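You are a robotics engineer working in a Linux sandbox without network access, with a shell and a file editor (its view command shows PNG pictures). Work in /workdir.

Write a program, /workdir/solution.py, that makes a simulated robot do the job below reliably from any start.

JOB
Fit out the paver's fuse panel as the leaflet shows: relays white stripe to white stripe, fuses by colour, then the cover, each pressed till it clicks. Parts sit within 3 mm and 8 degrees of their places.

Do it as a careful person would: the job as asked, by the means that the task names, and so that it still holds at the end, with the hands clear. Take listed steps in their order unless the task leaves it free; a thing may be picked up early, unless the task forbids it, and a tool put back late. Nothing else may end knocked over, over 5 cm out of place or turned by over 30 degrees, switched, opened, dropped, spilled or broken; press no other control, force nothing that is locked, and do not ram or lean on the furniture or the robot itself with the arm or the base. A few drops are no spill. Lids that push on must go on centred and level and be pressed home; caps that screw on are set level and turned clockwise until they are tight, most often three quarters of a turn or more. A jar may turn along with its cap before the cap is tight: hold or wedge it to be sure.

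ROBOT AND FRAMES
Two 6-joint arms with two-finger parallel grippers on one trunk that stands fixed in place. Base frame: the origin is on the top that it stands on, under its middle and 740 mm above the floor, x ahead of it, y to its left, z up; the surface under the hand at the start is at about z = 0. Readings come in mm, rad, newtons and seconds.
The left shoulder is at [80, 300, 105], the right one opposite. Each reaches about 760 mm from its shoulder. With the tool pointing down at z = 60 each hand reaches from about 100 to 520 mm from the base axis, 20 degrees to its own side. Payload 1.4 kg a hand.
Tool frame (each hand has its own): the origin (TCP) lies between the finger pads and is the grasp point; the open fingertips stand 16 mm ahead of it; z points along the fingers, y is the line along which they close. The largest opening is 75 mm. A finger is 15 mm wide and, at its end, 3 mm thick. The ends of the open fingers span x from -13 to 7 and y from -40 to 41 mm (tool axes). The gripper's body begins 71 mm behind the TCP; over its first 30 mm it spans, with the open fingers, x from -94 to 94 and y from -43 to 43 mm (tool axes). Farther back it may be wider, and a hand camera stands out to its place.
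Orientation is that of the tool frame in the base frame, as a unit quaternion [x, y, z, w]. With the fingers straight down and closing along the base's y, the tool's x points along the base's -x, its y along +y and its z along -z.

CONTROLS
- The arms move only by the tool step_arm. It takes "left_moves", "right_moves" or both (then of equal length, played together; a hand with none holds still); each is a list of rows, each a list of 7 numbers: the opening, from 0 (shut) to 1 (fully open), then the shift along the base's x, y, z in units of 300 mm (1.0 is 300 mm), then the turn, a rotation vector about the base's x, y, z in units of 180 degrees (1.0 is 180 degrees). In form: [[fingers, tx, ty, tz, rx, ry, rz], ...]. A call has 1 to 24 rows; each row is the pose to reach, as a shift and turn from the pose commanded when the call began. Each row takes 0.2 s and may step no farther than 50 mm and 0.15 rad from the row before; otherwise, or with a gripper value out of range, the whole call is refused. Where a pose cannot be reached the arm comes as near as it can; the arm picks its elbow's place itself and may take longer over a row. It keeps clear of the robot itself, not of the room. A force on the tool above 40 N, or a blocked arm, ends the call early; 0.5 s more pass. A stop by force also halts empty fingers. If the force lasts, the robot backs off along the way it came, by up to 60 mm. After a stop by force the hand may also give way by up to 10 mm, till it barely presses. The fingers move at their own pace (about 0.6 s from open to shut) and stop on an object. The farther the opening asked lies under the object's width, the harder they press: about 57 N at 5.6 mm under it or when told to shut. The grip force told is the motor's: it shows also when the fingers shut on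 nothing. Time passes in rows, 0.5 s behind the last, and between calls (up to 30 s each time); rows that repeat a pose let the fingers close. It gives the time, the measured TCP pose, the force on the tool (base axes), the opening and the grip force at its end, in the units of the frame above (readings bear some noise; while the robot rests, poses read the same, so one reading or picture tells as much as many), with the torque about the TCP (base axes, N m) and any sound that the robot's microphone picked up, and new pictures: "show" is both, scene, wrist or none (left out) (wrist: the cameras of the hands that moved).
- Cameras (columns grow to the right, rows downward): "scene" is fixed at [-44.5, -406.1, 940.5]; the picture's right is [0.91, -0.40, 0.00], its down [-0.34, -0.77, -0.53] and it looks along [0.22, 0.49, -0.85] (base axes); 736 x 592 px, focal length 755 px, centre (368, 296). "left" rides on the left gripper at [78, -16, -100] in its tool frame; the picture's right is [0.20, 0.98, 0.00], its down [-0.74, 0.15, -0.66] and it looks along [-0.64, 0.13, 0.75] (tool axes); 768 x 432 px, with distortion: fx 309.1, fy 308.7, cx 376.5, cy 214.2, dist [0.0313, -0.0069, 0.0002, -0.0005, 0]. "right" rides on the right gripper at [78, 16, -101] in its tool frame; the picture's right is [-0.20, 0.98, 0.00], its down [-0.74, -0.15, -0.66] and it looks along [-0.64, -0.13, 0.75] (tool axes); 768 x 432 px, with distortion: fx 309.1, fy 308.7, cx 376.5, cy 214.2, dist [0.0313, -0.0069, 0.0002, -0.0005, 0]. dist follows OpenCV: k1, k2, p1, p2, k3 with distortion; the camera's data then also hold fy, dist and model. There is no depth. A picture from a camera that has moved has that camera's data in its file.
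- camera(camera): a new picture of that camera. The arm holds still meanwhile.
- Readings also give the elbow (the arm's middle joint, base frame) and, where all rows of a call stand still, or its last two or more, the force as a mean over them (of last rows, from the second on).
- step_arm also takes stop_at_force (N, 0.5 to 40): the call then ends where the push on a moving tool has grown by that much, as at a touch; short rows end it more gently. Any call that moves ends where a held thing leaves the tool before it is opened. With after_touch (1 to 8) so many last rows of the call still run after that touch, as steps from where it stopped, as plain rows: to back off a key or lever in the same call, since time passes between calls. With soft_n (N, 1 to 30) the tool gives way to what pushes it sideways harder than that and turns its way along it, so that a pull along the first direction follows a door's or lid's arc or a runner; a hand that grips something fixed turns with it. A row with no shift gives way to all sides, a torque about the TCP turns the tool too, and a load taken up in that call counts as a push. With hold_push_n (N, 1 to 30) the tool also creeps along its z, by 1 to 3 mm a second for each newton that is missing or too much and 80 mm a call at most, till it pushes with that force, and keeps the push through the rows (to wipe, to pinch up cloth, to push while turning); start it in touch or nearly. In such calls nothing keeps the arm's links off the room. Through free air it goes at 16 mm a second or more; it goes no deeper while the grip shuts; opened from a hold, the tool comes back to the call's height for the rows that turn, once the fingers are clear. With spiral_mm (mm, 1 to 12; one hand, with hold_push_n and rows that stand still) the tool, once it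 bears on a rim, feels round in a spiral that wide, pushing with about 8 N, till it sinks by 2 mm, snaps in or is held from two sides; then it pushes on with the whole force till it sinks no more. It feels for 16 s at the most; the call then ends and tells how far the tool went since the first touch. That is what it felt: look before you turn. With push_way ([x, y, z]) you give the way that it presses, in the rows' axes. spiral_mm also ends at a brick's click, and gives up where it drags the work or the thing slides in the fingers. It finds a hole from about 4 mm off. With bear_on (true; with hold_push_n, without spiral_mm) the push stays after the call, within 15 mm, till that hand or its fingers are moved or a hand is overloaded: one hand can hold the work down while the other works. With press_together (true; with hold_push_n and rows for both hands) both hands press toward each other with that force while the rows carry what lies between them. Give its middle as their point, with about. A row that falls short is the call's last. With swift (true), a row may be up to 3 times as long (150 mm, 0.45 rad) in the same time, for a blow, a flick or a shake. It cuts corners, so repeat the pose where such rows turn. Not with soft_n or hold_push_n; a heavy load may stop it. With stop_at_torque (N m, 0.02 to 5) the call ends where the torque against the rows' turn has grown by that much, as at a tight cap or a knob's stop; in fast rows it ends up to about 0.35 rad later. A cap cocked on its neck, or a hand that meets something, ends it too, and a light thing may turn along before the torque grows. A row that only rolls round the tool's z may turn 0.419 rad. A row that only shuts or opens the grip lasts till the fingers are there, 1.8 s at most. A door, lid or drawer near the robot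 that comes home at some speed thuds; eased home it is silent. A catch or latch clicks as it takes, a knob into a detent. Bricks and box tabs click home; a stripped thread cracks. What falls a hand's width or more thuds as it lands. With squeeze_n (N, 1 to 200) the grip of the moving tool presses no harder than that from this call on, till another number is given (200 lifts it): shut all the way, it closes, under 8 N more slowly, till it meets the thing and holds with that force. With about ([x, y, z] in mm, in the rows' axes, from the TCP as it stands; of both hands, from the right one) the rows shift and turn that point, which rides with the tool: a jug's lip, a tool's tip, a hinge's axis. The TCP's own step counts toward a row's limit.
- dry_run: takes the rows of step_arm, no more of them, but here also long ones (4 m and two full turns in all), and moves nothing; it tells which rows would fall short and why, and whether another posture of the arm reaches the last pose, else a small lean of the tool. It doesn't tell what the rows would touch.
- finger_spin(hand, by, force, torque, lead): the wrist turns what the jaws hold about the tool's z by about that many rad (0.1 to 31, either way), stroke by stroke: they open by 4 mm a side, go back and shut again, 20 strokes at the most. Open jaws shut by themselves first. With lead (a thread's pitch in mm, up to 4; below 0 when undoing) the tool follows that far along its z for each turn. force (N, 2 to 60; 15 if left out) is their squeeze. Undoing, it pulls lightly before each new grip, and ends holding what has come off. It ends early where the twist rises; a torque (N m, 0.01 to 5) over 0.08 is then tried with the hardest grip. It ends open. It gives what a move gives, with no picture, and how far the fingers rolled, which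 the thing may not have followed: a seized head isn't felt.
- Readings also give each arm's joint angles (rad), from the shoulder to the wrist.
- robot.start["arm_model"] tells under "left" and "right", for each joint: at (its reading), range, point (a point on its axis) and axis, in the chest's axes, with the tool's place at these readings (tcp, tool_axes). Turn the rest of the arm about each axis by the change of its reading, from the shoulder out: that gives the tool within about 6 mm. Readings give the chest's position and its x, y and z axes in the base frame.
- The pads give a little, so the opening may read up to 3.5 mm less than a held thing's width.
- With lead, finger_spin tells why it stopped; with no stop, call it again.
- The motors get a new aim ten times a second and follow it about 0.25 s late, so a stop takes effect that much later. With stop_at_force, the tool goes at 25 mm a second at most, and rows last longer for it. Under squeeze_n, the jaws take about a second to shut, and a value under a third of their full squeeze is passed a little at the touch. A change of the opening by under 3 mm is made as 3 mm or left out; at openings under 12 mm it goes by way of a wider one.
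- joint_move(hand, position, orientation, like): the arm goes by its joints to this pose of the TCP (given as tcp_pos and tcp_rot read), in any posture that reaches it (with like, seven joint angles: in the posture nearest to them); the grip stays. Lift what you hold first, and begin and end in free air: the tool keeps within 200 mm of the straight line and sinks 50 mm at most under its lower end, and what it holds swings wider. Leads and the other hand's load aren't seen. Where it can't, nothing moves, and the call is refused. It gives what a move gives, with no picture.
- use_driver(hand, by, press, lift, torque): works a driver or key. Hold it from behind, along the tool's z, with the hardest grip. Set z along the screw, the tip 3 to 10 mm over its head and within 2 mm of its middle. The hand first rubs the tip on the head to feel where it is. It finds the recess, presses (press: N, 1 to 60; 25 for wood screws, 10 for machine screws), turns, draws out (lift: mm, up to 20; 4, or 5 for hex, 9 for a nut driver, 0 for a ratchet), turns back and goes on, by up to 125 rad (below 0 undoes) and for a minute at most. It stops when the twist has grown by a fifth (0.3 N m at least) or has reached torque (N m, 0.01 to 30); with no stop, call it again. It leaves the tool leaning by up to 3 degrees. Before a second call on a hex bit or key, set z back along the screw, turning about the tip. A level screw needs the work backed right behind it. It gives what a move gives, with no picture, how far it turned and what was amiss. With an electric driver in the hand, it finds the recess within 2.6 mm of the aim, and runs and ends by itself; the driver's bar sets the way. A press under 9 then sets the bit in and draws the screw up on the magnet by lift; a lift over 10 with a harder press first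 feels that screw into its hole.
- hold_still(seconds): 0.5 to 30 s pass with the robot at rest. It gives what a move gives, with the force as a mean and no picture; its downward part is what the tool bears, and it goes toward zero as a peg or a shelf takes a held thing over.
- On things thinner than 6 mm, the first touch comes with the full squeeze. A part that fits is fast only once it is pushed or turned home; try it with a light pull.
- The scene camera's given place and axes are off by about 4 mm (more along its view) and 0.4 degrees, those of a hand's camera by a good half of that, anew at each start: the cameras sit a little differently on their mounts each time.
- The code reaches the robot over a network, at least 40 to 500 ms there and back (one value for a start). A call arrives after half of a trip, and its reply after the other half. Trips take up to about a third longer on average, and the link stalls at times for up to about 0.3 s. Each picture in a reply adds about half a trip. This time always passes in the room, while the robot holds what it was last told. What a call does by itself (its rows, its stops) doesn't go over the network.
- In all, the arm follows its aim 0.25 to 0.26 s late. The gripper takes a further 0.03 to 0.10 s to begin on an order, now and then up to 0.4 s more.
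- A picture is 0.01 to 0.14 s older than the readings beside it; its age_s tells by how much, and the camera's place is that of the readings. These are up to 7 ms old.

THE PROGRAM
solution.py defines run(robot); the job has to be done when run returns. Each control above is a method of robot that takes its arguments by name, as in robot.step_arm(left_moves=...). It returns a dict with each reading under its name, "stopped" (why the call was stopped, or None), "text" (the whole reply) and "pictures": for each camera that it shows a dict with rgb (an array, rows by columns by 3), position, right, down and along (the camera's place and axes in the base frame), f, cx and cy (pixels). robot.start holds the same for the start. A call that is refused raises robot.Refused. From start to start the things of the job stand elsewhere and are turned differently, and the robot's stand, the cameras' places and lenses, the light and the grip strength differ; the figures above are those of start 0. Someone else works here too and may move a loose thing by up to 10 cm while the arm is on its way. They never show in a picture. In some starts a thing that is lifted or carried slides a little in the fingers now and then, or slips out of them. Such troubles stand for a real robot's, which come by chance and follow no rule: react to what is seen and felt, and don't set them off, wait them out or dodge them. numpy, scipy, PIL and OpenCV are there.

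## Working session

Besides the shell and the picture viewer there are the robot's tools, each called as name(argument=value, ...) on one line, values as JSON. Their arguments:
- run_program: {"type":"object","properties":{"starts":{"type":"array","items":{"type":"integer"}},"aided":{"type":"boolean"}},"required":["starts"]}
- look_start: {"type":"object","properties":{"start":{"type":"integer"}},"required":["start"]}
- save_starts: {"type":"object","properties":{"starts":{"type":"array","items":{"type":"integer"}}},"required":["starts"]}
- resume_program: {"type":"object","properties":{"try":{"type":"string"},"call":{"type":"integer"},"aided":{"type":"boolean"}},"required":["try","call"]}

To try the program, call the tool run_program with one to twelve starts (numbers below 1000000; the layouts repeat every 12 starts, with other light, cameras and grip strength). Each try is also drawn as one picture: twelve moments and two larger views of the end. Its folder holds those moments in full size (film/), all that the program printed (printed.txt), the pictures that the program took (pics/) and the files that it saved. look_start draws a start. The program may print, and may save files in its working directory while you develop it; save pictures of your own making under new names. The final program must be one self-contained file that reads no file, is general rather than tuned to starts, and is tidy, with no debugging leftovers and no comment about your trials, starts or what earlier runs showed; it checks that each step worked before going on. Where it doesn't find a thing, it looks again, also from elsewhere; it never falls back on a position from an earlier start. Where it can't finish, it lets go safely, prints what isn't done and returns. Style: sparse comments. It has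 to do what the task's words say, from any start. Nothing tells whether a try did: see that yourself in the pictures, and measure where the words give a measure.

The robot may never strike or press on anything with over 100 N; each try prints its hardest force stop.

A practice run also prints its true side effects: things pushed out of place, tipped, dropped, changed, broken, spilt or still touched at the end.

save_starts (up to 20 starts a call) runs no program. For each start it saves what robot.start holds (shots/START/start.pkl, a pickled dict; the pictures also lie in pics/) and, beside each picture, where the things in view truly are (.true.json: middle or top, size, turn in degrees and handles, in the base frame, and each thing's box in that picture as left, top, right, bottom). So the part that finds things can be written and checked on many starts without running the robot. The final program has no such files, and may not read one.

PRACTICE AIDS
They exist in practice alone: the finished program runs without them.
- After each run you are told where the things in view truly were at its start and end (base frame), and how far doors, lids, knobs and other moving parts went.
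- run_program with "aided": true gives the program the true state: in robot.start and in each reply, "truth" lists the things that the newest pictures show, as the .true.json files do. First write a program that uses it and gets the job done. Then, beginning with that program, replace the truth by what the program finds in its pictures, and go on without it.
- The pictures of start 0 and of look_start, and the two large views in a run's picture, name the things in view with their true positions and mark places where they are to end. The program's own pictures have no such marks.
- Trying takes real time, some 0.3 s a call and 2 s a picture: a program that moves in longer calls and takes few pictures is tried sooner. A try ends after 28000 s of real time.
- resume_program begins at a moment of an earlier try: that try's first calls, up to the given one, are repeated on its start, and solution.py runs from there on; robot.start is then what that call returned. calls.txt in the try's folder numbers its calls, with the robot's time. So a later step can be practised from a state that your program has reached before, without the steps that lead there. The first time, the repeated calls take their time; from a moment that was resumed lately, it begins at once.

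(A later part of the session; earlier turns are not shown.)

```bash
cd /workdir && cat src/c_arm.py src/d_room.py
```

```text
# ---------------------------------------------------------------- the arms
# Joint angles are in degrees. Poses are true poses in the panel's frame unless they are called read.

JOINTS = [0, 1, 3, 4, 5, 6]
WRIST = np.array([-44., 0., -166.3])
FOREARM = np.array([-60., 0., 245.])
BACKLASH = np.array([.2, .08, .02, .06, .11, .08])
PLAY = np.array([[.55, .95, .9, 1.1, 1., .9], [.55, 1.1, 1.2, 1.25, 1.05, .9]])
STIFFNESS = np.array([80., 80., 80., 10., 10., 10.]) * np.radians(1)

# What sets the true arm apart from its readings: joint zeros, sag, base and camera mount.
ZERO, SAG, BASE, MOUNT = slice(0, 6), slice(6, 12), slice(12, 18), slice(18, 24)
FAULTS = np.r_[np.zeros(6), 0, .04, .03, .4, .65, 0, np.zeros(12)]
FAULT_SPREAD = np.r_[.5, .7, .9, 3, 2.5, 3.5, .001, .03, .06, .08, .1, .001,
                     30, 30, 8, .012, .016, .08, 2.5, 2.5, 2.5, .004, .004, .004]


def chain(q, side):
    """The tool's read pose, and the places and axes of the joints."""
    R1 = rz(-side * q[0])
    R2, R3, R4 = R1 @ ry(q[1]), R1 @ ry(q[1] + q[2]), R1 @ ry(q[1] + q[2] + q[3])
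    R6 = R4 @ rx(side * (90 - q[4])) @ rz(-side * q[5])
    foot = np.array([60., 300. * side, 105.])
    shoulder = foot + 20 * R1[:, 0]
    elbow = shoulder + 264 * R2[:, 2]
    knuckle = elbow + R3 @ FOREARM
    wrist = knuckle + 74 * R4[:, 2]
    axes = [-side * UP, R1[:, 1], R1[:, 1], R1[:, 1], -side * R4[:, 0], -side * R6[:, 2]]
    return frame(R6, wrist - R6 @ WRIST), np.array([foot, shoulder, elbow, knuckle, wrist, wrist]), np.array(axes)


def joints_for(T, side):
    """The inverse of chain, with the elbow up, or None."""
    wrist = apply(T, WRIST) - (60., 300. * side, 105.)
    swing = heading(wrist)
    R = rz(-swing) @ T[:3, :3]
    lean = heading((R[2, 2], R[0, 2]))
    roll = math.degrees(math.asin(min(1., max(-1., R[1, 2]))))
    spin = heading((rx(roll) @ ry(-lean) @ R)[:, 0])
    c, s = cos_sin(lean)
    out, up = math.hypot(wrist[0], wrist[1]) - 20 - 74 * s, wrist[2] - 74 * c
    length = math.hypot(FOREARM[0], FOREARM[2])
    bend = (out ** 2 + up ** 2 - 264 ** 2 - length ** 2) / (2 * 264 * length)
    if abs(bend) > .97:
        return None
    q1 = heading((up, out)) - heading((264 + length * bend, length * math.sqrt(1 - bend ** 2)))
    q2 = math.degrees(math.acos(bend)) - heading(FOREARM[[2, 0]])
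    return np.array([-side * swing, q1, q2, wrap(lean - q1 - q2), 90 + side * roll, -side * spin])


def jacobian(places, axes, point):
    return np.vstack([np.cross(axes, point - places).T, axes.T])


def gravity_torque(q, side):
    T, places, axes = chain(q, side)
    links = np.array([places[1:3].mean(0), places[2:4].mean(0), places[4], apply(T, (-44, 0, -100))])
    weight = 9.81e-3 * np.array([1.47, .98, .87, .9]) * (np.arange(6)[:, None] <= [1, 2, 3, 5])
    lever = weight @ links - weight.sum(1)[:, None] * places
    return axes[:, 1] * lever[:, 0] - axes[:, 0] * lever[:, 1]


def hand_pieces(width):
    """The two fingers and their rail as convex bodies in the tool's frame."""
    outline = [(5, 0, 16), (-8, 0, 16), (5, 3, 16), (-8, 3, 16), (5, 2, -53), (-72, 2, -53), (5, 23, -53),
               (-72, 23, -53), (5, 2, -66), (-80, 2, -66), (5, 23, -66), (-80, 23, -66)]
    finger = np.array(outline, float) + (0, width / 2, 0)
    return finger, finger * (1, -1, 1), corners((-90, -62, -90), (-2, 62, -63))


class Arm:
    """One arm: its calibration, and moves that allow for the play in its soft joints."""

    def __init__(self, robot, name):
        self.robot, self.name, self.side = robot, name, 1 if name == 'left' else -1
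        self.limits = np.degrees(np.array(robot.start['arm_model'][name]['range'])[JOINTS])
        self.stand = np.eye(4)
        self.faults, self.doubt = FAULTS.copy(), np.diag(FAULT_SPREAD ** 2)
        self.sightings = []
        self.opening = 1.
        self.aim = None
        self.heard, self.load = [], None
        self.take(robot.start)
        self.mount = inv(self.read) @ View(robot.start['pictures'][name]).read
        self.start = self.aim = self.q
        self.home = joints_for(frame(rz(65 * self.side), (60, 300 * self.side, 0)) @ tool((190, 0, 220), 0, 17), self.side)
        self.play = PLAY.copy()
        self.lost = True

    def take(self, reply):
        self.reply = dict(reply, pictures=dict(reply.get('pictures') or {}))
        self.heard.append(str(reply.get('heard') or ''))
        self.read = frame(Rotation.from_quat(reply[self.name + '_tcp_rot']).as_matrix(), reply[self.name + '_tcp_pos'])
        self.q = np.degrees(np.array(reply[self.name + '_joint angles'])[JOINTS])
        solved = joints_for(self.read, self.side)
        if solved is not None and np.abs(solved - self.q).max() < .5:
            self.q = (self.q + solved) / 2
        if self.aim is not None:
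            self.q -= BACKLASH * np.tanh((self.aim - self.q) / .23)
        self.width = reply[self.name + '_width']
        return reply

    def base(self):
        foot = self.stand @ shift(60., 300. * self.side)
        return nudged(foot, self.faults[BASE]) @ shift(-60., -300. * self.side)

    def slack(self, q):
        return self.faults[ZERO] + self.faults[SAG] * gravity_torque(q, self.side)

    def pose(self, q=None):
        q = self.q if q is None else q
        return self.base() @ chain(q + self.slack(q), self.side)[0]

    def eye(self):
        return nudged(self.mount, self.faults[MOUNT])

    def solve(self, T, margin=3.):
        """The joint readings that put the tool at T, or None."""
        true = joints_for(inv(self.base()) @ T, self.side)
        if true is None:
            return None
        q = true - self.slack(true - self.slack(true))
        return q if (q > self.limits[:, 0] + margin).all() and (q < self.limits[:, 1] - margin).all() else None

    def predict(self, q):
        """The camera's pose, and how it changes with each fault."""
        base, (T, places, axes) = self.base(), chain(q + self.slack(q), self.side)
        camera = base @ T @ self.eye()
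        J = jacobian(apply(base, places), axes @ base[:3, :3].T, camera[:3, 3]) * np.radians(1)
        whole = np.eye(6)
        whole[:3, 3:] = np.cross(np.eye(3), camera[:3, 3] - apply(base, (60., 300. * self.side, 0))).T
        mount = np.kron(np.eye(2), (base @ T)[:3, :3])
        return camera, np.hstack([J, J * gravity_torque(q, self.side), whole, mount])

    def calibrate(self):
        hold = np.diag(FAULT_SPREAD ** -2.)
        for _ in range(3):
            H, g = hold.copy(), hold @ (FAULTS - self.faults)
            for view in self.sightings:
                camera, F = self.predict(view.q)
                miss = gap(view.sighted, camera)
                weight = view.weight / (1 + miss @ view.weight @ miss / 40 * (len(self.sightings) > 4))
                H += F.T @ weight @ F
                g += F.T @ weight @ miss
            self.faults += np.linalg.solve(H, g)
        self.doubt = np.linalg.inv(H)

    def reset(self):
        """Makes the commanded pose known again; only in free air."""
        T = chain(self.q, self.side)[0]
        self.aim = self.q
        self.take(self.robot.joint_move(
            hand=self.name, position=T[:3, 3].tolist(), orientation=Rotation.from_matrix(T[:3, :3]).as_quat().tolist(),
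            like=np.insert(np.radians(self.q), 2, 0.).tolist()))
        self.lost = False

    def send(self, aims, hold=1, show=None, **options):
        """Commands a run of joint angles; returns False where it was stopped."""
        rows, last = [], self.aim
        for aim in aims:
            aim = np.clip(aim, self.limits[:, 0] + .3, self.limits[:, 1] - .3)
            for count in itertools.count(1):
                part = np.linspace(last, aim, count + 1)
                poses = [chain(a, self.side)[0] for a in part]
                steps = np.array([gap(b, a) for a, b in zip(poses, poses[1:])])
                if norm(steps[:, :3], axis=1).max() < 48 and norm(steps[:, 3:], axis=1).max() < .145:
                    break
            rows += list(part[1:])
            last = aim
        rows += [last] * hold
        while rows:
            start = chain(self.aim, self.side)[0]
            steps = [gap(chain(a, self.side)[0], start) for a in rows[:24]]
            count = next((k for k, s in enumerate(steps) if norm(s[3:]) > 2.8), len(steps))
            moves = [[self.opening, *map(float, s[:3] / 300), *map(float, s[3:] / np.pi)] for s in steps[:count]]
            self.aim, rows = rows[count - 1], rows[count:]
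            if show and not rows:
                options['show'] = show
            if self.take(self.robot.step_arm(**{self.name + '_moves': moves}, **options))['stopped']:
                self.aim, self.lost = self.q, True
                return False
        return True

    def lead(self, path, insist=False):
        """Aims that drag each joint along a path through its play."""
        aims, last, offset = [], self.q, self.aim - self.q
        for q in path:
            moves = np.abs(q - last) > .06
            up, down = self.play[0], -self.play[1]
            if insist:
                up, down = np.maximum(up, offset), np.minimum(down, offset)
            offset = np.where(moves, np.where(q > last, up, down), offset)
            last = np.where(moves, q, last)
            aims.append(last + offset)
        return aims

    def jacobian(self, point):
        base, (_, places, axes) = self.base(), chain(self.q + self.slack(self.q), self.side)
        return jacobian(apply(base, places), axes @ base[:3, :3].T, point) * np.radians(1)

    def settle(self, T, tip=(0, 0, 16), within=.7, tries=6):
        """Works a point of the tool onto its place, mostly with the finer joints of the wrist."""
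        weight = np.array([1, 1, .5, 50, 50, 50])
        for attempt in range(tries + 1):
            now = self.pose()
            miss = gap(T @ shift(*tip), now @ shift(*tip)) * weight
            if norm(miss[:3]) < within and norm(miss[3:]) < 1.2 or attempt == tries:
                return norm(miss[:3])
            J = self.jacobian(apply(now, tip)) * weight[:, None]
            free = (np.abs(np.linalg.lstsq(J, miss, rcond=None)[0]) > .25) | (np.arange(6) > 2)
            step, before = np.zeros(6), self.q
            step[free] = np.linalg.lstsq(J[:, free], miss, rcond=None)[0]
            if not self.send(self.lead([self.q + step], True)):
                return np.inf
            offset, moved = self.aim - self.q, np.abs(self.q - before) > .2
            for way, seen in zip(self.play, (offset, -offset)):
                way += .3 * (moved & (np.abs(seen - way) < .4 * way)) * (seen - way)

    def line(self, T, pace, turn=5.):
        """Joint angles along a straight line to T, or None."""
        start = self.pose()
        step = gap(T, start)
        count = math.ceil(max(norm(step[:3]) / pace, np.degrees(norm(step[3:])) / turn, 1))
        path = [self.solve(nudged(start, step * k / count), 0.) for k in range(1, count + 1)]
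        return None if any(q is None for q in path) else path

    def slide(self, T, pace=15., **options):
        path = self.line(T, pace)
        return path is not None and self.send(self.lead(path), **options)

    def grip(self, width, hold=4, **options):
        self.opening = float(np.clip(width / 75., 0, 1))
        return self.send([], hold, **options)

    def push(self, T, tip, force, **options):
        """Bears down with a point of the tool, on the vertical through its place at T."""
        T = shift(0, 0, apply(self.pose(), tip)[2] - apply(T, tip)[2]) @ T
        give = -force * 1e-3 * self.jacobian(apply(T, tip))[2] / np.radians(1) / STIFFNESS
        aim = self.solve(T, -9.) + give + np.tanh(give / .3) * self.play.mean(0)
        return self.send(np.linspace(self.aim, aim, 3)[1:], **options)

    def blinkered(self, picture, width, grow):
        view = View(picture)
        view.arm, view.q, view.pose = self, self.q, self.eye()
        for piece in hand_pieces(width):
            view.hide(piece, grow)
        view.pose = self.pose() @ self.eye()
        return view

    def view(self):
        """The picture of the last reply, or a new one."""
        picture = self.reply['pictures'].pop(self.name, None)
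        return self.blinkered(picture or self.robot.camera(camera=self.name)['pictures'][self.name], self.width, 2)


# ---------------------------------------------------------------- keeping clear

def box(T, lo, hi, radius=0.):
    lo, hi = np.array(lo, float), np.array(hi, float)
    return inv(T @ shift(*(lo + hi) / 2)), (hi - lo) / 2, radius


def rod(a, b, radius):
    along = unit(b - a)
    across = unit(np.cross(along, (.6, .7, .39)))
    return box(frame(np.c_[across, np.cross(along, across), along], a), (0, 0, 0), (0, 0, norm(b - a)), radius)


def pierces(a, b, half):
    """Whether the lines from a to b pass through a box round the origin."""
    way = b - a
    way = np.where(np.abs(way) < 1e-6, 1e-6, way)
    middle, spread = -a / way, half / np.abs(way)
    return np.maximum((middle - spread).max(-1), 0) < np.minimum((middle + spread).min(-1), 1)


class Room:
    """Obstacles as boxes with rounded edges."""

    def __init__(self, boxes):
        self.boxes = list(boxes)
        self.T, self.half, self.radius = (np.array(column) for column in zip(*self.boxes))

    def local(self, points):
        return points @ self.T[:, :3, :3].transpose(0, 2, 1) + self.T[:, None, :3, 3]

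    def distances(self, points):
        """From each box to each point; below zero inside."""
        out = np.abs(self.local(points)) - self.half[:, None]
        x, y, z = out[..., 0], out[..., 1], out[..., 2]
        outside = np.sqrt(np.maximum(x, 0) ** 2 + np.maximum(y, 0) ** 2 + np.maximum(z, 0) ** 2)
        return outside + np.minimum(np.maximum(np.maximum(x, y), z), 0) - self.radius[:, None]

    def gaps(self, arm, q, width, load=None):
        """How near the arm and its load come to each box."""
        T, places, _ = chain(q + arm.slack(q), arm.side)
        balls = hand_balls(round(width), arm.side)
        if load is not None:
            balls = np.vstack([balls, load])
        links = np.vstack([np.linspace(places[2], places[3], 6), (places[3] + places[4]) / 2])
        points = apply(arm.base(), np.vstack([apply(T, balls[:, :3]), links]))
        return (self.distances(points) - np.r_[balls[:, 3], np.full(7, 48.)]).min(1)

    def hides(self, eye, points):
        half = (self.half + self.radius[:, None])[:, None]
        return pierces(self.local(eye[None]), self.local(points), half).any(0)


@functools.lru_cache(None)
def hand_balls(width, side):
    """Balls that outline a hand in its tool's frame: middles and radii."""
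    balls = []
    for z in (16, 10, 3, -6, -18, -32, -46, -62):
        back, thick = -9 - .92 * (16 - z), min(3 + .28 * (16 - z), 23)
        balls += [(x, s * (width / 2 + y), z, 0) for x in np.linspace(back, 6, 3 + (16 - z) // 14)
                  for y in (0, thick) for s in (1, -1)]
    balls += [(x, y, -84, 18) for x in (-78, -44, -11) for y in (-46, -15, 15, 46)]
    balls += [(x, -16 * side * x / 78, -100, r) for x, r in ((25, 14), (50, 14), (78, 22))]
    balls += [(-44, 0, z, 38) for z in (-125, -150, -175)]
    return np.array(balls)


def arm_boxes(arm):
    T, places, _ = chain(arm.q, arm.side)
    joints = apply(arm.base(), np.vstack([places[1:5], apply(T, (-44, 0, -80))]))
    return [rod(a, b, 45.) for a, b in zip(joints, joints[1:])] + [box(arm.pose(), (-94, -62, -120), (98, 62, 16))]


def robot_boxes(stand):
    boxes = [box(stand, (0, 0, -50), (0, 0, 40), 52.), box(stand, (-150, -8, 0), (0, 8, 900), 22.)]
    for y in (300, -300):
        boxes += [box(stand, (60, y, 0), (60, y, 100), 46.), box(stand, (20, y - 102, -5), (100, y + 102, 4))]
    return boxes


def route(arm, goal, room, margin):
    """Joint angles that lead to the goal clear of the room, or None."""
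    lever = np.array([8., 8., 6., 5., 5., 3.])
    width = arm.width if arm.load is not None else max(arm.width, 75 * arm.opening)
    ends = [room.gaps(arm, q, width, arm.load) for q in (arm.q, goal)]
    margin = np.minimum(margin, np.minimum(*ends) - 1.5)

    def leg(a, b):
        path = np.linspace(a, b, math.ceil(norm((b - a) * lever) / 30) + 2)[1:]
        order = np.argsort((np.arange(len(path)) * .618 + .5) % 1)
        return list(path) if all((room.gaps(arm, path[k], width, arm.load) > margin).all() for k in order) else None

    lifts = sorted(itertools.product((0, 6, 14, 28, 45), (0, 8, 18, 35)), key=sum)
    detours = [np.array([0, -a, -b, (a + b) / 2, 0, 0]) for a, b in lifts]
    for detour in detours + list(np.random.default_rng(0).normal(0, 22, (80, 6))):
        for shares in ((.5,), (.05, .95)):
            stops = [np.clip(arm.q + share * (goal - arm.q) + detour, arm.limits[:, 0] + 3, arm.limits[:, 1] - 3)
                     for share in shares]
            path = []
            for a, b in zip([arm.q] + stops, stops + [goal]):
                part = leg(a, b)
                if part is None:
                    break
                path += part
            else:
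                return path
    return None
```

```bash
cd /workdir && cat src/g_bench.py exp/e8run.py dev_tail.py build.py exp/lib.py exp/util.py
```

```text
# ---------------------------------------------------------------- looking round

ORIGIN = np.eye(4)
TABLE = box(ORIGIN, (-3000, -3000, -500), (3000, 3000, 0))
PANEL = [box(ORIGIN, (-55, -165, -9), (55, 165, 10)), box(ORIGIN, (-29.5, -126.5, 0), (29.5, 126.5, 28)),
         box(ORIGIN, (-26, -122.5, 0), (26, 122.5, BLOCK_TOP)), box(ORIGIN, (-7, -144, 0), (7, 144, 31))]
BACK_OF_BENCH = box(ORIGIN, (275, -1500, 0), (1500, 1500, 215))
UNSEEN = [box(ORIGIN, (-3000, -3000, 0), (3000, 3000, 45)), box(shift(55) @ frame(ry(25)), (0, -420, -50), (300, 260, 310))]


class Trouble(Exception):
    """A step did not work out; it may be tried again."""


class Bench:
    """What is known of the work place, and the ways to learn more."""

    def __init__(self, robot):
        self.robot = robot
        self.arms = [Arm(robot, 'left'), Arm(robot, 'right')]
        self.stand = np.eye(4)
        self.fixtures = UNSEEN
        self.parts, self.views = [], []
        self.rng = np.random.default_rng(1)

    def boxes(self, without=None):
        loose = [b for part in self.parts if part is not without for b in part.boxes()]
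        return [TABLE, *PANEL, BACK_OF_BENCH, *self.fixtures, *robot_boxes(self.stand), *loose]

    def other(self, arm):
        return self.arms[arm is self.arms[0]]

    def room(self, arm, without=None):
        return Room(self.boxes(without) + arm_boxes(self.other(arm)))

    def travel(self, arm, q, margin=15., **options):
        if q is None:
            raise Trouble('out of reach')
        if q is not arm.home:
            self.park(self.other(arm))
        if arm.lost:
            arm.reset()
        path = route(arm, q, self.room(arm), margin) or route(arm, q, self.room(arm), margin / 3)
        if path is None:
            raise Trouble('no clear way')
        if not arm.send(arm.lead(path), **options):
            raise Trouble(f"stopped on the way: {arm.reply['stopped']}")

    def park(self, arm):
        if np.abs(arm.q - arm.home).max() > 5:
            self.travel(arm, arm.home, hold=0)

    def look(self, arm):
        """Takes a picture, and lets the panel in it improve the arm's calibration."""
        view = arm.view()
        view.screens = Room(self.boxes()[1:5] + robot_boxes(self.stand) + arm_boxes(self.other(arm)))
        self.views.append(view)
        F = arm.predict(view.q)[1]
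        F = F[:3] + np.cross(F[3:].T, -view.pose[:3, 3]).T
        reach = 2.5 * np.sqrt(np.trace(F @ arm.doubt @ F.T))
        fitted = Room([TABLE] + [b for part in self.parts for b in part.boxes()])
        usable = view.sees(view.project(MARKS[:, :3])) & ~fitted.hides(view.pose[:3, 3], MARKS[:, :3])
        if reach > 25:
            panel = find_panel(view, self.stand)
            if panel is not None:
                view.pose, reach, usable = inv(panel) @ view.pose, 8., np.ones(len(MARKS), bool)
        sighting = sight_panel(view, usable, reach) if reach <= 25 and usable.sum() >= 8 else None
        if sighting is not None:
            say('sight', arm.name, 'reach', reach, gap(sighting[0] @ inv(arm.eye()), arm.pose(view.q)) * [1, 1, 1, 57, 57, 57])
            view.sighted, info = sighting
            view.weight = np.linalg.solve(np.eye(6) + info * np.repeat([.3, .0012], 3) ** 2, info)
            arm.sightings.append(view)
            arm.calibrate()
        view.pose = arm.predict(view.q)[0]
        note(pose=view.pose, q=view.q)
        return view

    def locate_panel(self):
        """Draws both hands in and finds the panel, which is the frame for all that follows."""
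        views = [View(self.robot.start['pictures']['scene'])]
        for arm in self.arms:
            views.append(arm.view())
            arm.reset()
            arm.opening = 0.
        for turn in (0, -30, -55, -10):
            for arm in self.arms:
                place = frame(rz(turn * arm.side), (60, 300 * arm.side, 0)) @ tool((200, 0, 200), 0, 12)
                arm.send(arm.lead([arm.solve(place)]), hold=2)
            for attempt in range(2):
                panel = next((T for T in (find_panel(view, self.stand) for view in views) if T is not None), None)
                if panel is not None:
                    self.stand = self.arms[0].stand = self.arms[1].stand = inv(panel)
                    return
                views = [arm.view() for arm in self.arms] if attempt == 0 else []
        raise Trouble('the panel is nowhere to be seen')

    def lookouts(self, arm, count, targets, distance, margin):
        """Safe joint angles that put one of the targets in the clear part of the hand's picture."""
        room, found = self.room(arm), []
        for _ in range(60 * count):
            target = targets[self.rng.integers(len(targets))]
            swing = heading(target - apply(arm.base(), (60, 300 * arm.side, 0)))
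            yaw, pitch, roll, right, down, far = self.rng.uniform(
                (-115, -25, -25, -.6, -.5, distance[0]), (115, 35, 25, .6, -.25, distance[1]))
            T = tool(target, swing + yaw, pitch, roll) @ shift(*-apply(arm.eye(), far * unit(np.array([right, down, 1]))))
            q = arm.solve(T, 6.)
            if q is not None and room.gaps(arm, q, 40).min() > margin:
                found.append(q)
                if len(found) == count:
                    break
        return found

    def cells(self):
        """Places on the table within reach of a hand."""
        cells = grid(np.arange(-500, 200, 25), np.arange(-600, 601, 25), 12).reshape(-1, 3)
        x, y, _ = apply(inv(self.stand), cells).T
        inside = (x > -40) & (np.abs(y) < 520) & (np.hypot(x - 60, np.abs(y) - 300) < 620)
        return cells[inside & (Room(robot_boxes(self.stand)).distances(cells).min(0) > 0)]

    def coverage(self, arm, qs, cells):
        """How well each cell shows from each set of joint angles."""
        view = arm.blinkered(self.robot.start['pictures'][arm.name], 0, 12)
        screens = Room(PANEL[:3] + robot_boxes(self.stand) + arm_boxes(self.other(arm)))
        for q in qs:
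            view.pose = arm.pose(q) @ arm.eye()
            rays = view.pose[:3, 3] - cells
            shown = view.sees(view.project(cells)) & ~screens.hides(view.pose[:3, 3], cells)
            yield shown * np.minimum(1, (350 / norm(rays, axis=1)) ** 2 * (unit(rays)[:, 2] / .7) ** 2)

    def explore(self, arm, cells, need):
        """Takes pictures till the arm is calibrated and the cells on its side have been seen."""
        self.park(self.other(arm))
        own = apply(inv(self.stand), cells)[:, 1] * arm.side > -40
        qs = self.lookouts(arm, 120, cells[own], (240, 380), 30) if own.any() else []
        if len(arm.sightings) < 9:
            qs += self.lookouts(arm, 80, MARKS[:18, :3], (200, 330), 30)
        shown = list(self.coverage(arm, qs, np.vstack([MARKS[:, :3], cells])))
        noise = np.diag(np.repeat([.5, .002], 3) ** 2)

        def gain(k):
            marks, table = shown[k][:len(MARKS)], shown[k][len(MARKS):]
            value = 15 * np.minimum(table, need)[own].sum() / max(own.sum(), 1)
            if len(arm.sightings) < 9 and (marks > .6).sum() >= 16:
                F = arm.predict(qs[k])[1]
                value += 1 + .3 * np.linalg.slogdet(np.linalg.solve(noise, F @ arm.doubt @ F.T + noise))[1]
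                value += marks.sum() * (not arm.sightings)
            return value

        for _ in range(min(24, len(qs))):
            gains = np.array([gain(k) for k in range(len(qs))])
            if gains.max() < .45:
                break
            k = int(np.argmax(gains * (1 - norm(np.array(qs) - arm.q, axis=1) / 500)))
            q, table = qs.pop(k), shown.pop(k)[len(MARKS):]
            if route(arm, q, self.room(arm), 25) is not None:
                self.travel(arm, q, 25, hold=3, show='wrist')
                self.look(arm)
                need -= np.minimum(table, need)

    def survey(self):
        cells = self.cells()
        need = np.full(len(cells), 2.)
        for arm in self.arms[::-1]:
            self.explore(arm, cells, need)
            if len(arm.sightings) < 5:
                raise Trouble('the panel shows too badly to calibrate the arms on')
        say('views', len(self.views), 'uncovered', int((need > 1).sum()), 'of', len(cells))
        true = np.array([arm.pose(arm.start)[:3, 3] for arm in self.arms])
        read = np.array([chain(arm.start, arm.side)[0][:3, 3] for arm in self.arms])
        R = rz(heading(true[0] - true[1]) - heading(read[0] - read[1]))
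        self.stand = frame(R, (true.mean(0) - R @ read.mean(0)) * (1, 1, 0))
        for view in self.views:
            view.pose = view.arm.predict(view.q)[0]

    def close_up(self, point, others, without=None):
        """A near picture of a point, from another side than the other views."""
        best = []
        for arm in self.arms:
            screens = Room(self.boxes(without)[1:5] + robot_boxes(self.stand))
            for q in self.lookouts(arm, 40, [point], (160, 260), 18):
                eye = (arm.pose(q) @ arm.eye())[:3, 3]
                if not screens.hides(eye, point[None] + 4 * UP)[0]:
                    apart = min([60.] + [angle(eye - point, view.pose[:3, 3] - point) for view in others])
                    busy = np.abs(self.other(arm).q - self.other(arm).home).max() > 5
                    value = (apart - norm(eye - point) / 4 - abs(angle(eye - point, UP) - 30) / 1.5
                             - norm(q - arm.q) / 12 - 20 * busy)
                    best.append((value, arm, q))
        if not best:
            raise Trouble('no place to look from')
        _, arm, q = max(best, key=lambda entry: entry[0])
        self.travel(arm, q, hold=3, show='wrist')
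        return self.look(arm)
def run(robot):
    b=Bench(robot)
    b.locate_panel(); b.survey()
    T={}
    for d in REC.log:
        for t in d.get('truth',[]): T[t['name'],tuple(t['centre'])]=t
    note(stand=b.stand,poses=[v.pose for v in b.views],faults=[a.faults.copy() for a in b.arms])
    say('panel',inv(b.stand)[:3,3],heading(inv(b.stand)[:,0]))
    for t in T.values():
        if 'leaflet' in t['name']:
            W=b.stand@frame(rz(t['yaw']+90),(*t['centre'][:2],0))@shift(-96)@frame(ry(30))
            b.fixtures=[UNSEEN[0],box(W,(0,-215,0),(150,215,310))]
    todo=[t for t in T.values() if t['name'].split()[-1] in ('fuse','relay','cover')]
    for t in sorted(todo,key=lambda t:-t['centre'][1]):
        p=apply(b.stand,t['centre']); vs=[]
        for k in range(2):
            try: vs.append(b.close_up(p,vs)); note(part=t)
            except Trouble as e: say(t['name'],e)


# ================================================================ development recorder
import pickle, traceback, os, sys, time


class Recorder:
    def __init__(s, robot, replay=None):
        s.r, s.log, s.Refused = robot, [], robot.Refused
        s.replay = replay or []
        s.start = s.rec('start', {}, s.unpack(s.replay[0]) if s.replay else robot.start)

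    @staticmethod
    def unpack(d):
        r = {k: v for k, v in d.items() if k not in ('pics', 'call', 'notes', 'refused')}
        r['pictures'] = {c: dict(p, rgb=cv2.imdecode(p['rgb'], 1)[:, :, ::-1].copy()) for c, p in d['pics'].items()}
        return r

    def rec(s, name, kw, r):
        d = {k: v for k, v in r.items() if k != 'pictures'}
        d['pics'] = {c: {k: (v if k != 'rgb' else cv2.imencode('.png', v[:, :, ::-1])[1]) for k, v in p.items()}
                     for c, p in (r.get('pictures') or {}).items()}
        d['call'] = (name, kw); d['notes'] = {}
        s.log.append(d)
        return r

    def __getattr__(s, name):
        def call(**kw):
            if len(s.log) < len(s.replay):
                d = s.replay[len(s.log)]
                if d['call'][0] != name: print('REPLAY DIVERGES', len(s.log), name, d['call'][0])
                if 'refused' in d:
                    s.log.append(d); raise s.Refused(d['refused'])
                return s.rec(name, kw, s.unpack(d))
            try:
                r = getattr(s.r, name)(**kw)
            except s.Refused as e:
                s.rec(name, kw, {'refused': str(e)}); print('REFUSED', len(s.log) - 1, name, e)
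                raise
            if r.get('stopped'): print('  [%d] STOPPED' % len(s.log), r['stopped'])
            return s.rec(name, kw, r)
        return call


def note(**kw):
    REC.log[-1]['notes'].update(kw)


def say(*a):
    if len(REC.log) >= len(REC.replay): print('[%d]' % (len(REC.log) - 1), *['%.2f' % x if isinstance(x, float) else x for x in a])


np.set_printoptions(precision=2, suppress=True, linewidth=170)
_run = run
RESUME = None
TAIL = 3


def run(robot):
    global REC
    real_out = sys.stdout
    sys.stdout = open('say.txt', 'w')
    replay = None
    if RESUME:
        replay = pickle.load(open(RESUME[0], 'rb'))[:RESUME[1] + 1]
    REC = Recorder(robot, replay)
    try:
        _run(REC)
    except BaseException:
        traceback.print_exc(file=sys.stdout)
    finally:
        pickle.dump(REC.log, open('log.pkl', 'wb'))
        sys.stdout.close(); sys.stdout = real_out
        print(''.join(open('say.txt').readlines()[-TAIL:])[-200 * TAIL:])
        print('calls', len(REC.log), 'pics', sum(len(d['pics']) for d in REC.log), 'cpu %.0f' % time.process_time())
import sys,glob
# usage: build.py final | dev [extra.py ...] [run:start:call]
mode=sys.argv[1]; extra=[a for a in sys.argv[2:] if a.endswith('.py')]; res=[a for a in sys.argv[2:] if ':' in a]
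s=''.join(open(f).read() for f in sorted(glob.glob('/workdir/src/*.py')))+''.join('\n'+open(f).read() for f in extra)
if mode=='final':
    s=''.join(l for l in s.splitlines(True) if not l.strip().startswith(('say(','note(')))
else:
    s+=open('/workdir/dev_tail.py').read()
    if res:
        n,st,c=res[0].split(':'); s=s.replace('RESUME = None',"RESUME = ('/workdir/runs/%03d_start%s/log.pkl', %s)"%(int(n),st,c))
open('/workdir/solution.py','w').write(s)
print(len(s.splitlines()),'lines')
import sys,time,glob; sys.path.insert(0,'/workdir/exp')
from util import *
for f in sorted(glob.glob('/workdir/src/*.py')): exec(compile(open(f).read(),f,'exec'))
np.set_printoptions(precision=2,suppress=True,linewidth=170)
def say(*a): print(*['%.2f' % x if isinstance(x, float) else x for x in a])
def note(**k): pass
import pickle,cv2,numpy as np,glob
def loadlog(n,start='*'):
    f=glob.glob(f'/workdir/runs/{n:03d}_start{start}/log.pkl')[0]
    return pickle.load(open(f,'rb'))
def pics(log,cam=None):
    out=[]
    for i,d in enumerate(log):
        for c,p in d['pics'].items():
            if cam and c!=cam: continue
            q=dict(p); q['bgr']=cv2.imdecode(p['rgb'],1); q['rgb']=q['bgr'][:,:,::-1]; q['i']=i; q['cam']=c; out.append(q)
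    return out
def sheet(ims,cols,fn,scale=1,labels=None):
    ims=[cv2.resize(i,None,fx=scale,fy=scale,interpolation=cv2.INTER_CUBIC if scale>1 else cv2.INTER_AREA) if scale!=1 else i.copy() for i in ims]
    h=max(i.shape[0] for i in ims); w=max(i.shape[1] for i in ims)
    rows=(len(ims)+cols-1)//cols
    S=np.zeros((rows*h,cols*w,3),np.uint8)
    for k,i in enumerate(ims):
        i=np.ascontiguousarray(i)
        if i.ndim==2: i=cv2.cvtColor(i,cv2.COLOR_GRAY2BGR)
        if labels is not None: cv2.putText(i,str(labels[k]),(4,14),0,.5,(0,255,255),1)
        S[k//cols*h:k//cols*h+i.shape[0],k%cols*w:k%cols*w+i.shape[1]]=i
    cv2.imwrite(fn,S)
```

```bash
cd /workdir && cat exp/e4.py exp/e6run.py exp/e7run.py
```

```text
TABLE=box(np.eye(4),(-2000,-2000,-500),(2000,2000,0))
PANEL=[box(np.eye(4),(-55,-165,0),(55,165,10)),box(np.eye(4),(-30,-142,0),(30,142,BLOCK_TOP))]
def sight(view,reach=25.,spread=(20,.1)):
    info=sight_panel(view,np.eye(4),np.repeat(spread,3),reach)
    if info is None: return False
    arm=view.arm; pred=arm.predict(view.q)[0]
    view.sighted=view.pose; view.weight=np.linalg.inv(np.linalg.inv(info)+np.diag(np.repeat([.3,.0012],3)**2))
    g=gap(view.pose@inv(arm.eye()),pred@inv(arm.eye()))
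    say('sight',arm.name,len(view.marks[0]),g[:3],np.degrees(g[3:]))
    arm.sightings.append(view); arm.calibrate()
    return True
def calibrate(arm,boxes,n=8):
    rng=np.random.default_rng(1); cands=[]
    v=View(arm.robot.start['pictures'][arm.name]); v.pose=arm.eye()
    for piece in hand_pieces(0): v.hide(piece,grow=15)
    for _ in range(3000):
        T=tool((rng.uniform(-150,-20),rng.uniform(-170,170),rng.uniform(95,190)),rng.uniform(-125,125),rng.uniform(-20,40),rng.uniform(-30,30))
        q=arm.solve(T,8)
        if q is None: continue
        v.pose=T@arm.eye()
        if v.sees(v.project(MARKS[:,:3])).sum()<17 or unit(v.pose[:3,3])[2]<.7: continue
        if clearance(arm,q,0,boxes)<35: continue
        cands.append(q)
        if len(cands)>=80: break
    say('cands',len(cands))
    noise=np.diag(np.repeat([.5,.002],3)**2)
    for k in range(n):
        def gain(q):
            F=arm.predict(q)[1]
            return np.linalg.slogdet(F@arm.doubt@F.T+noise)[1]-norm(q-arm.q)/150
        if k==0: gain=lambda q: -norm(arm.pose(q)[:3,3]-(-80,0,190))-3*angle(arm.pose(q)[:3,2],-UP)
        q=cands.pop(int(np.argmax([gain(q) for q in cands])))
        path=route(arm,q,boxes,30)
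        if path is None: say('no route'); continue
        arm.send(arm.lead(path),hold=3,show='wrist')
        v=arm.view()
        if not arm.sightings:
            T=find_panel(v,arm.stand)
            if T is None: say('no panel'); continue
            v.pose=inv(T)@v.pose
        if not sight(v): say('no sight')
    say('faults',arm.faults,'\n sd',np.sqrt(np.diag(arm.doubt)))
def startup(robot):
    arms=[Arm(robot,h) for h in ('left','right')]
    stand=inv(find_panel(View(robot.start['pictures']['scene']),np.eye(4)))
    for arm in arms:
        arm.stand=stand; arm.reset(); arm.opening=0.
        arm.park=joints_for(shift(60,300*arm.side)@frame(rz(65*arm.side))@tool((190,0,210),0,15),arm.side)
        up=arm.q+[0,-22,0,22*.6,0,0]
        arm.send(arm.lead([up]),hold=0)
    boxes=[TABLE,*PANEL,*robot_boxes(stand),box(np.eye(4),(-400,-500,0),(200,500,45)),box(shift(60)@frame(ry(25)),(0,-420,-50),(300,260,320))]
    return arms,stand,boxes

def go(arm,T,boxes,hold=1,**kw):
    q=arm.solve(T)
    assert q is not None,'unreachable'
    p=route(arm,q,boxes,10)
    assert p is not None,'no route'
    return arm.send(arm.lead(p),hold=hold,**kw)
def tell(arm,name,tag=''):
    for t in arm.reply.get('truth',[]):
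        if t['name']==name:
            c=np.array(t['centre'])-(330,150,0)
            if norm(c-arm.pose()[:3,3])<90: say(tag,name,c,'yaw',t['yaw'],'tilt',t['tilt'],'in tool',apply(inv(arm.pose()),c),'w',arm.width,'f',arm.reply[arm.name+'_finger_force'],np.array(arm.reply[arm.name+'_force']))
    if 'sound' in arm.reply['text'] or 'heard' in arm.reply['text']: say([l for l in arm.reply['text'].splitlines() if 'sound' in l or 'heard' in l])
def held(arm,name,half):
    for t in arm.reply['truth']:
        c=np.array(t['centre'])-(330,150,0)
        if t['name']==name and norm(c-arm.pose()[:3,3])<60:
            d=rz(t['yaw'])@ry(-t['tilt'])@-UP
            X=inv(arm.pose()); d=X[:3,:3]@d; c=apply(X,c)
            th=math.degrees(math.atan2(d[0],d[2])); say('held',c,d,th)
            return c*(1,0,1)+half*np.array([math.sin(math.radians(th)),0,math.cos(math.radians(th))]),th
def insert(arm,name,half,y,yaw,boxes,top,depth):
    tip,th=held(arm,name,half)
    at=lambda z: tool((0,y,z),yaw,th)@shift(*-tip)
    go(arm,at(75),boxes)
    arm.slide(at(top+6),10); say(arm.settle(at(top+3),tip)); arm.send([],1,'wrist'); tell(arm,name,'hover')
    for z in np.linspace(top-2,top-depth,3):
        arm.slide(at(z),3,show='wrist'); tell(arm,name,z); say(gap(arm.pose()@shift(*tip),at(z)@shift(*tip)))
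    for F in (4,8,12,16,20,24,28,32):
        arm.push(at(z),tip,F,hold=2,show='wrist'); tell(arm,name,F); say(gap(arm.pose()@shift(*tip),at(z)@shift(*tip)))
        if 'click' in arm.reply['text']: print({k:v for k,v in arm.reply.items() if 'click' in str(v) and k!='text'}); break
    arm.push(at(z),tip,1,hold=1)
    arm.grip(38,4,squeeze_n=200)
    arm.slide(at(75),show='wrist'); tell(arm,name,'left')
def run(robot):
    arms,stand,boxes=startup(robot)
    L,R=arms
    R.send(R.lead(route(R,R.park,boxes+arm_boxes(L),20)))
    boxes=boxes+arm_boxes(R)
    calibrate(L,boxes,10)
    arm=L; name='yellow fuse'
    c=np.array([88-330,98-150,0.]); yaw=103
    T=tool(c+(0,0,17),yaw+180)@shift(-14,0,0)
    arm.opening=45/75
    go(arm,shift(0,0,60)@T,boxes)
    arm.slide(shift(0,0,14)@T); say(arm.settle(shift(0,0,12)@T))
    arm.slide(T,5); say(arm.settle(T))
    arm.grip(0,6,squeeze_n=15,show='wrist'); tell(arm,name,'shut')
    arm.slide(shift(0,0,70)@T,show='wrist'); tell(arm,name,'up')
    P=np.array([-1,0,12.]); Lb=32.; y=-60
    def at(beta,pitch,extra=0,up=0):
        c,s=cos_sin(beta)
        return tool((26.4+Lb*c+extra,y,29+Lb*s+up),0,pitch)@shift(*-P)
    go(arm,at(40,40,6,50),boxes)
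    arm.slide(at(40,40,6)); arm.grip(0,4,squeeze_n=2,show='wrist'); tell(arm,name,'ready')
    for seq in ([(b,40) for b in range(40,91,5)],[(90,p) for p in range(36,-1,-4)]):
        arm.send(arm.lead([arm.solve(at(*s)) for s in seq]),1,'wrist'); tell(arm,name,seq[-1]); say(gap(arm.pose(),at(*seq[-1])))
    arm.grip(0,4,squeeze_n=200,show='wrist'); tell(arm,name,'tight')
    arm.slide(at(90,0,4,40),show='wrist'); tell(arm,name,'up')
    insert(arm,name,17,-34,-90,boxes,36,9)

    name='brown relay'; c=np.array([219-330,159-150,0.]); yaw=79
    T=tool(c+(0,0,26),yaw+180)@shift(-12,0,0)
    arm.opening=48/75
    go(arm,shift(0,0,60)@T,boxes)
    arm.slide(shift(0,0,24)@T); say(arm.settle(shift(0,0,22)@T))
    arm.slide(T,5); say(arm.settle(T))
    arm.grip(0,6,squeeze_n=15,show='wrist'); tell(arm,name,'shut')
    arm.slide(shift(0,0,70)@T,show='wrist'); tell(arm,name,'up')
    y=60
    def at(h,pitch,up=0): return tool((26+h,y,45+up),0,pitch)@shift(*-P)
    go(arm,at(36,40,50),boxes)
    arm.slide(at(36,40)); arm.grip(0,4,squeeze_n=2,show='wrist'); tell(arm,name,'ready')
    for seq in ([(h,40) for h in range(32,21,-2)],[(h,40) for h in range(20,13,-2)],[(14,p) for p in range(36,19,-4)],[(14,p) for p in range(16,-1,-4)]):
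        arm.send(arm.lead([arm.solve(at(*s)) for s in seq]),1,'wrist'); tell(arm,name,seq[-1]); say(gap(arm.pose(),at(*seq[-1])))
    arm.grip(0,4,squeeze_n=200,show='wrist'); tell(arm,name,'tight')
    arm.slide(at(18,0,50),show='wrist'); tell(arm,name,'up')
def hear(arm):
    if arm.reply.get('heard'): say('HEARD',arm.reply['heard'])
def truth(arm,name,near):
    arm.send([],1,'both')
    T=[t for t in arm.reply['truth'] if t['name']==name]
    t=min(T,key=lambda t:norm(np.array(t['centre'])-(330,150,0)-near)); say(t)
    return np.array(t['centre'])-(330,150,0),t['yaw']
def run(robot):
    arms,stand,boxes=startup(robot)
    L,R=arms
    R.send(R.lead(route(R,R.park,boxes+arm_boxes(L),20)))
    boxes=boxes+arm_boxes(R)
    calibrate(L,boxes,10)
    arm=L
    name='grey relay'; c=np.array([232-330,326-150,0.]); yaw=-12
    T=tool(c+(0,0,26),yaw)@shift(6,0,0)
    arm.opening=48/75
    go(arm,shift(0,0,60)@T,boxes)
    arm.slide(shift(0,0,24)@T); say(arm.settle(shift(0,0,22)@T,tries=2))
    arm.slide(T,5,show='wrist')
    arm.grip(0,6,squeeze_n=200,show='wrist'); tell(arm,name,'shut')
    arm.slide(shift(0,0,70)@T,show='wrist'); tell(arm,name,'up')
    spot=np.array([-40.,215,0])
    def ok(T): return arm.solve(T) is not None and arm.solve(shift(0,0,50)@T) is not None
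    say([y for y in range(-180,180,15) if ok(tool(spot+(0,0,16),y,45)@shift(0,0,-10))],[y for y in range(-180,180,15) if ok(tool(spot+(0,0,30),y,-45)@shift(0,0,-10))])
    yaw=0
    T=tool(spot+(0,0,26),yaw)@shift(6,0,0)
    go(arm,shift(0,0,60)@T,boxes); arm.slide(T,8); arm.grip(44,4); 
    arm.slide(shift(0,0,40)@T); c,_=truth(arm,name,spot)
    G=tool(c*(1,1,0)+(0,0,16),yaw,45)@shift(0,0,-10)
    G=frame(None,-8*rz(yaw)[:,0])@G
    go(arm,shift(0,0,50)@G,boxes[:1]); arm.slide(G,8); say(arm.settle(G,tries=2))
    arm.grip(0,6,show='both'); tell(arm,name,'shut')
    arm.slide(shift(0,0,70)@G,show='wrist'); tell(arm,name,'up')
    spot=np.array([-90.,200,0])
    say([y for y in range(-180,180,15) if ok(tool(spot+(0,0,30),y,-45)@shift(0,0,-10))])
    for yw in (-90,-75,-105,-120,90,105,120):
        S=tool(spot+(0,0,30),yw,-45)@shift(0,0,-10)
        if ok(S): break
    say(yw)
    go(arm,shift(0,0,50)@S,boxes[:1]); arm.slide(shift(0,0,5)@S,8); say(arm.settle(shift(0,0,3)@S,tries=3)); arm.send([],1,'wrist'); tell(arm,name,'above')
    arm.slide(shift(0,0,-2)@S,2,show='both'); tell(arm,name,'down')
    arm.grip(48,4,show='wrist'); tell(arm,name,'open')
    arm.slide(shift(0,0,50)@S,8,show='wrist')
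    go(arm,tool(spot+(0,0,75),-20,0),boxes[:1]); truth(arm,name,spot)
    c=np.array([-92.,205,0]); tip=np.array([-2,0,36.])
    T=tool(c,-2,0)@shift(*-tip)
    arm.slide(shift(0,0,30)@T); arm.settle(shift(0,0,25)@T,tries=2); arm.slide(T,5); arm.settle(T,tries=2)
    arm.grip(0,6,show='wrist'); tell(arm,name,'shut'); tip=apply(inv(arm.pose()),c)*(1,0,1); say(tip)
    arm.slide(shift(0,0,70)@T,show='wrist')
    at=lambda z: tool((0,99,z),0,0)@shift(*-tip)
    go(arm,at(70),boxes[:1]); arm.slide(at(42),10); say(arm.settle(at(39),tip)); arm.send([],1,'wrist'); tell(arm,name,'hover')
    for z in (34,30,26,22,18,14):
        arm.slide(at(z),3,show='wrist'); tell(arm,name,z); say(gap(arm.pose()@shift(*tip),at(z)@shift(*tip)))
    for F in (4,8,12,16,20,24,28,32):
        arm.push(at(z),tip,F,hold=2,show='wrist'); tell(arm,name,F); say(gap(arm.pose()@shift(*tip),at(z)@shift(*tip)))
        if arm.reply.get('heard'): break
    arm.push(at(z),tip,1,hold=1)
    arm.grip(38,4,squeeze_n=200)
    arm.slide(at(75),show='wrist'); tell(arm,name,'left')
    name='fuse panel cover'; c=np.array([-90.,286,0]); tip=np.array([-2,0,32.]); arm.opening=1.
    T=tool(c,8,0)@shift(*-tip)
    go(arm,shift(0,0,50)@T,boxes[:1],show='wrist'); arm.slide(shift(0,0,25)@T); arm.settle(shift(0,0,23)@T,tries=2); arm.slide(T,5); arm.settle(T,tries=2)
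    arm.grip(0,6,show='wrist'); tell(arm,name,'shut')
    arm.slide(shift(0,0,90)@T,show='both'); tell(arm,name,'up')
    tip=np.array([-2,-.6,30.7]); at=lambda z: tool((0,0,z),-90,0)@shift(*-tip)
    go(arm,at(90),boxes[:1],show='both'); arm.slide(at(65),10); say(arm.settle(at(62),tip)); arm.send([],1,'wrist'); tell(arm,name,'hover')
    arm.slide(at(45),5); say(arm.settle(at(42),tip)); arm.send([],1,'wrist'); tell(arm,name,'hover')
    for z in (38,35,32,29):
        arm.slide(at(z),3,show='wrist'); tell(arm,name,z); say(gap(arm.pose()@shift(*tip),at(z)@shift(*tip)))
    for F in (4,8,12,16,20,24,28,32):
        arm.push(at(z),tip,F,hold=2,show='wrist'); tell(arm,name,F); say(gap(arm.pose()@shift(*tip),at(z)@shift(*tip)))
        if arm.reply.get('heard'): break
    arm.push(at(z),tip,1,hold=1)
    arm.grip(75,4,squeeze_n=200)
    arm.slide(at(95),show='both'); tell(arm,name,'left')
```

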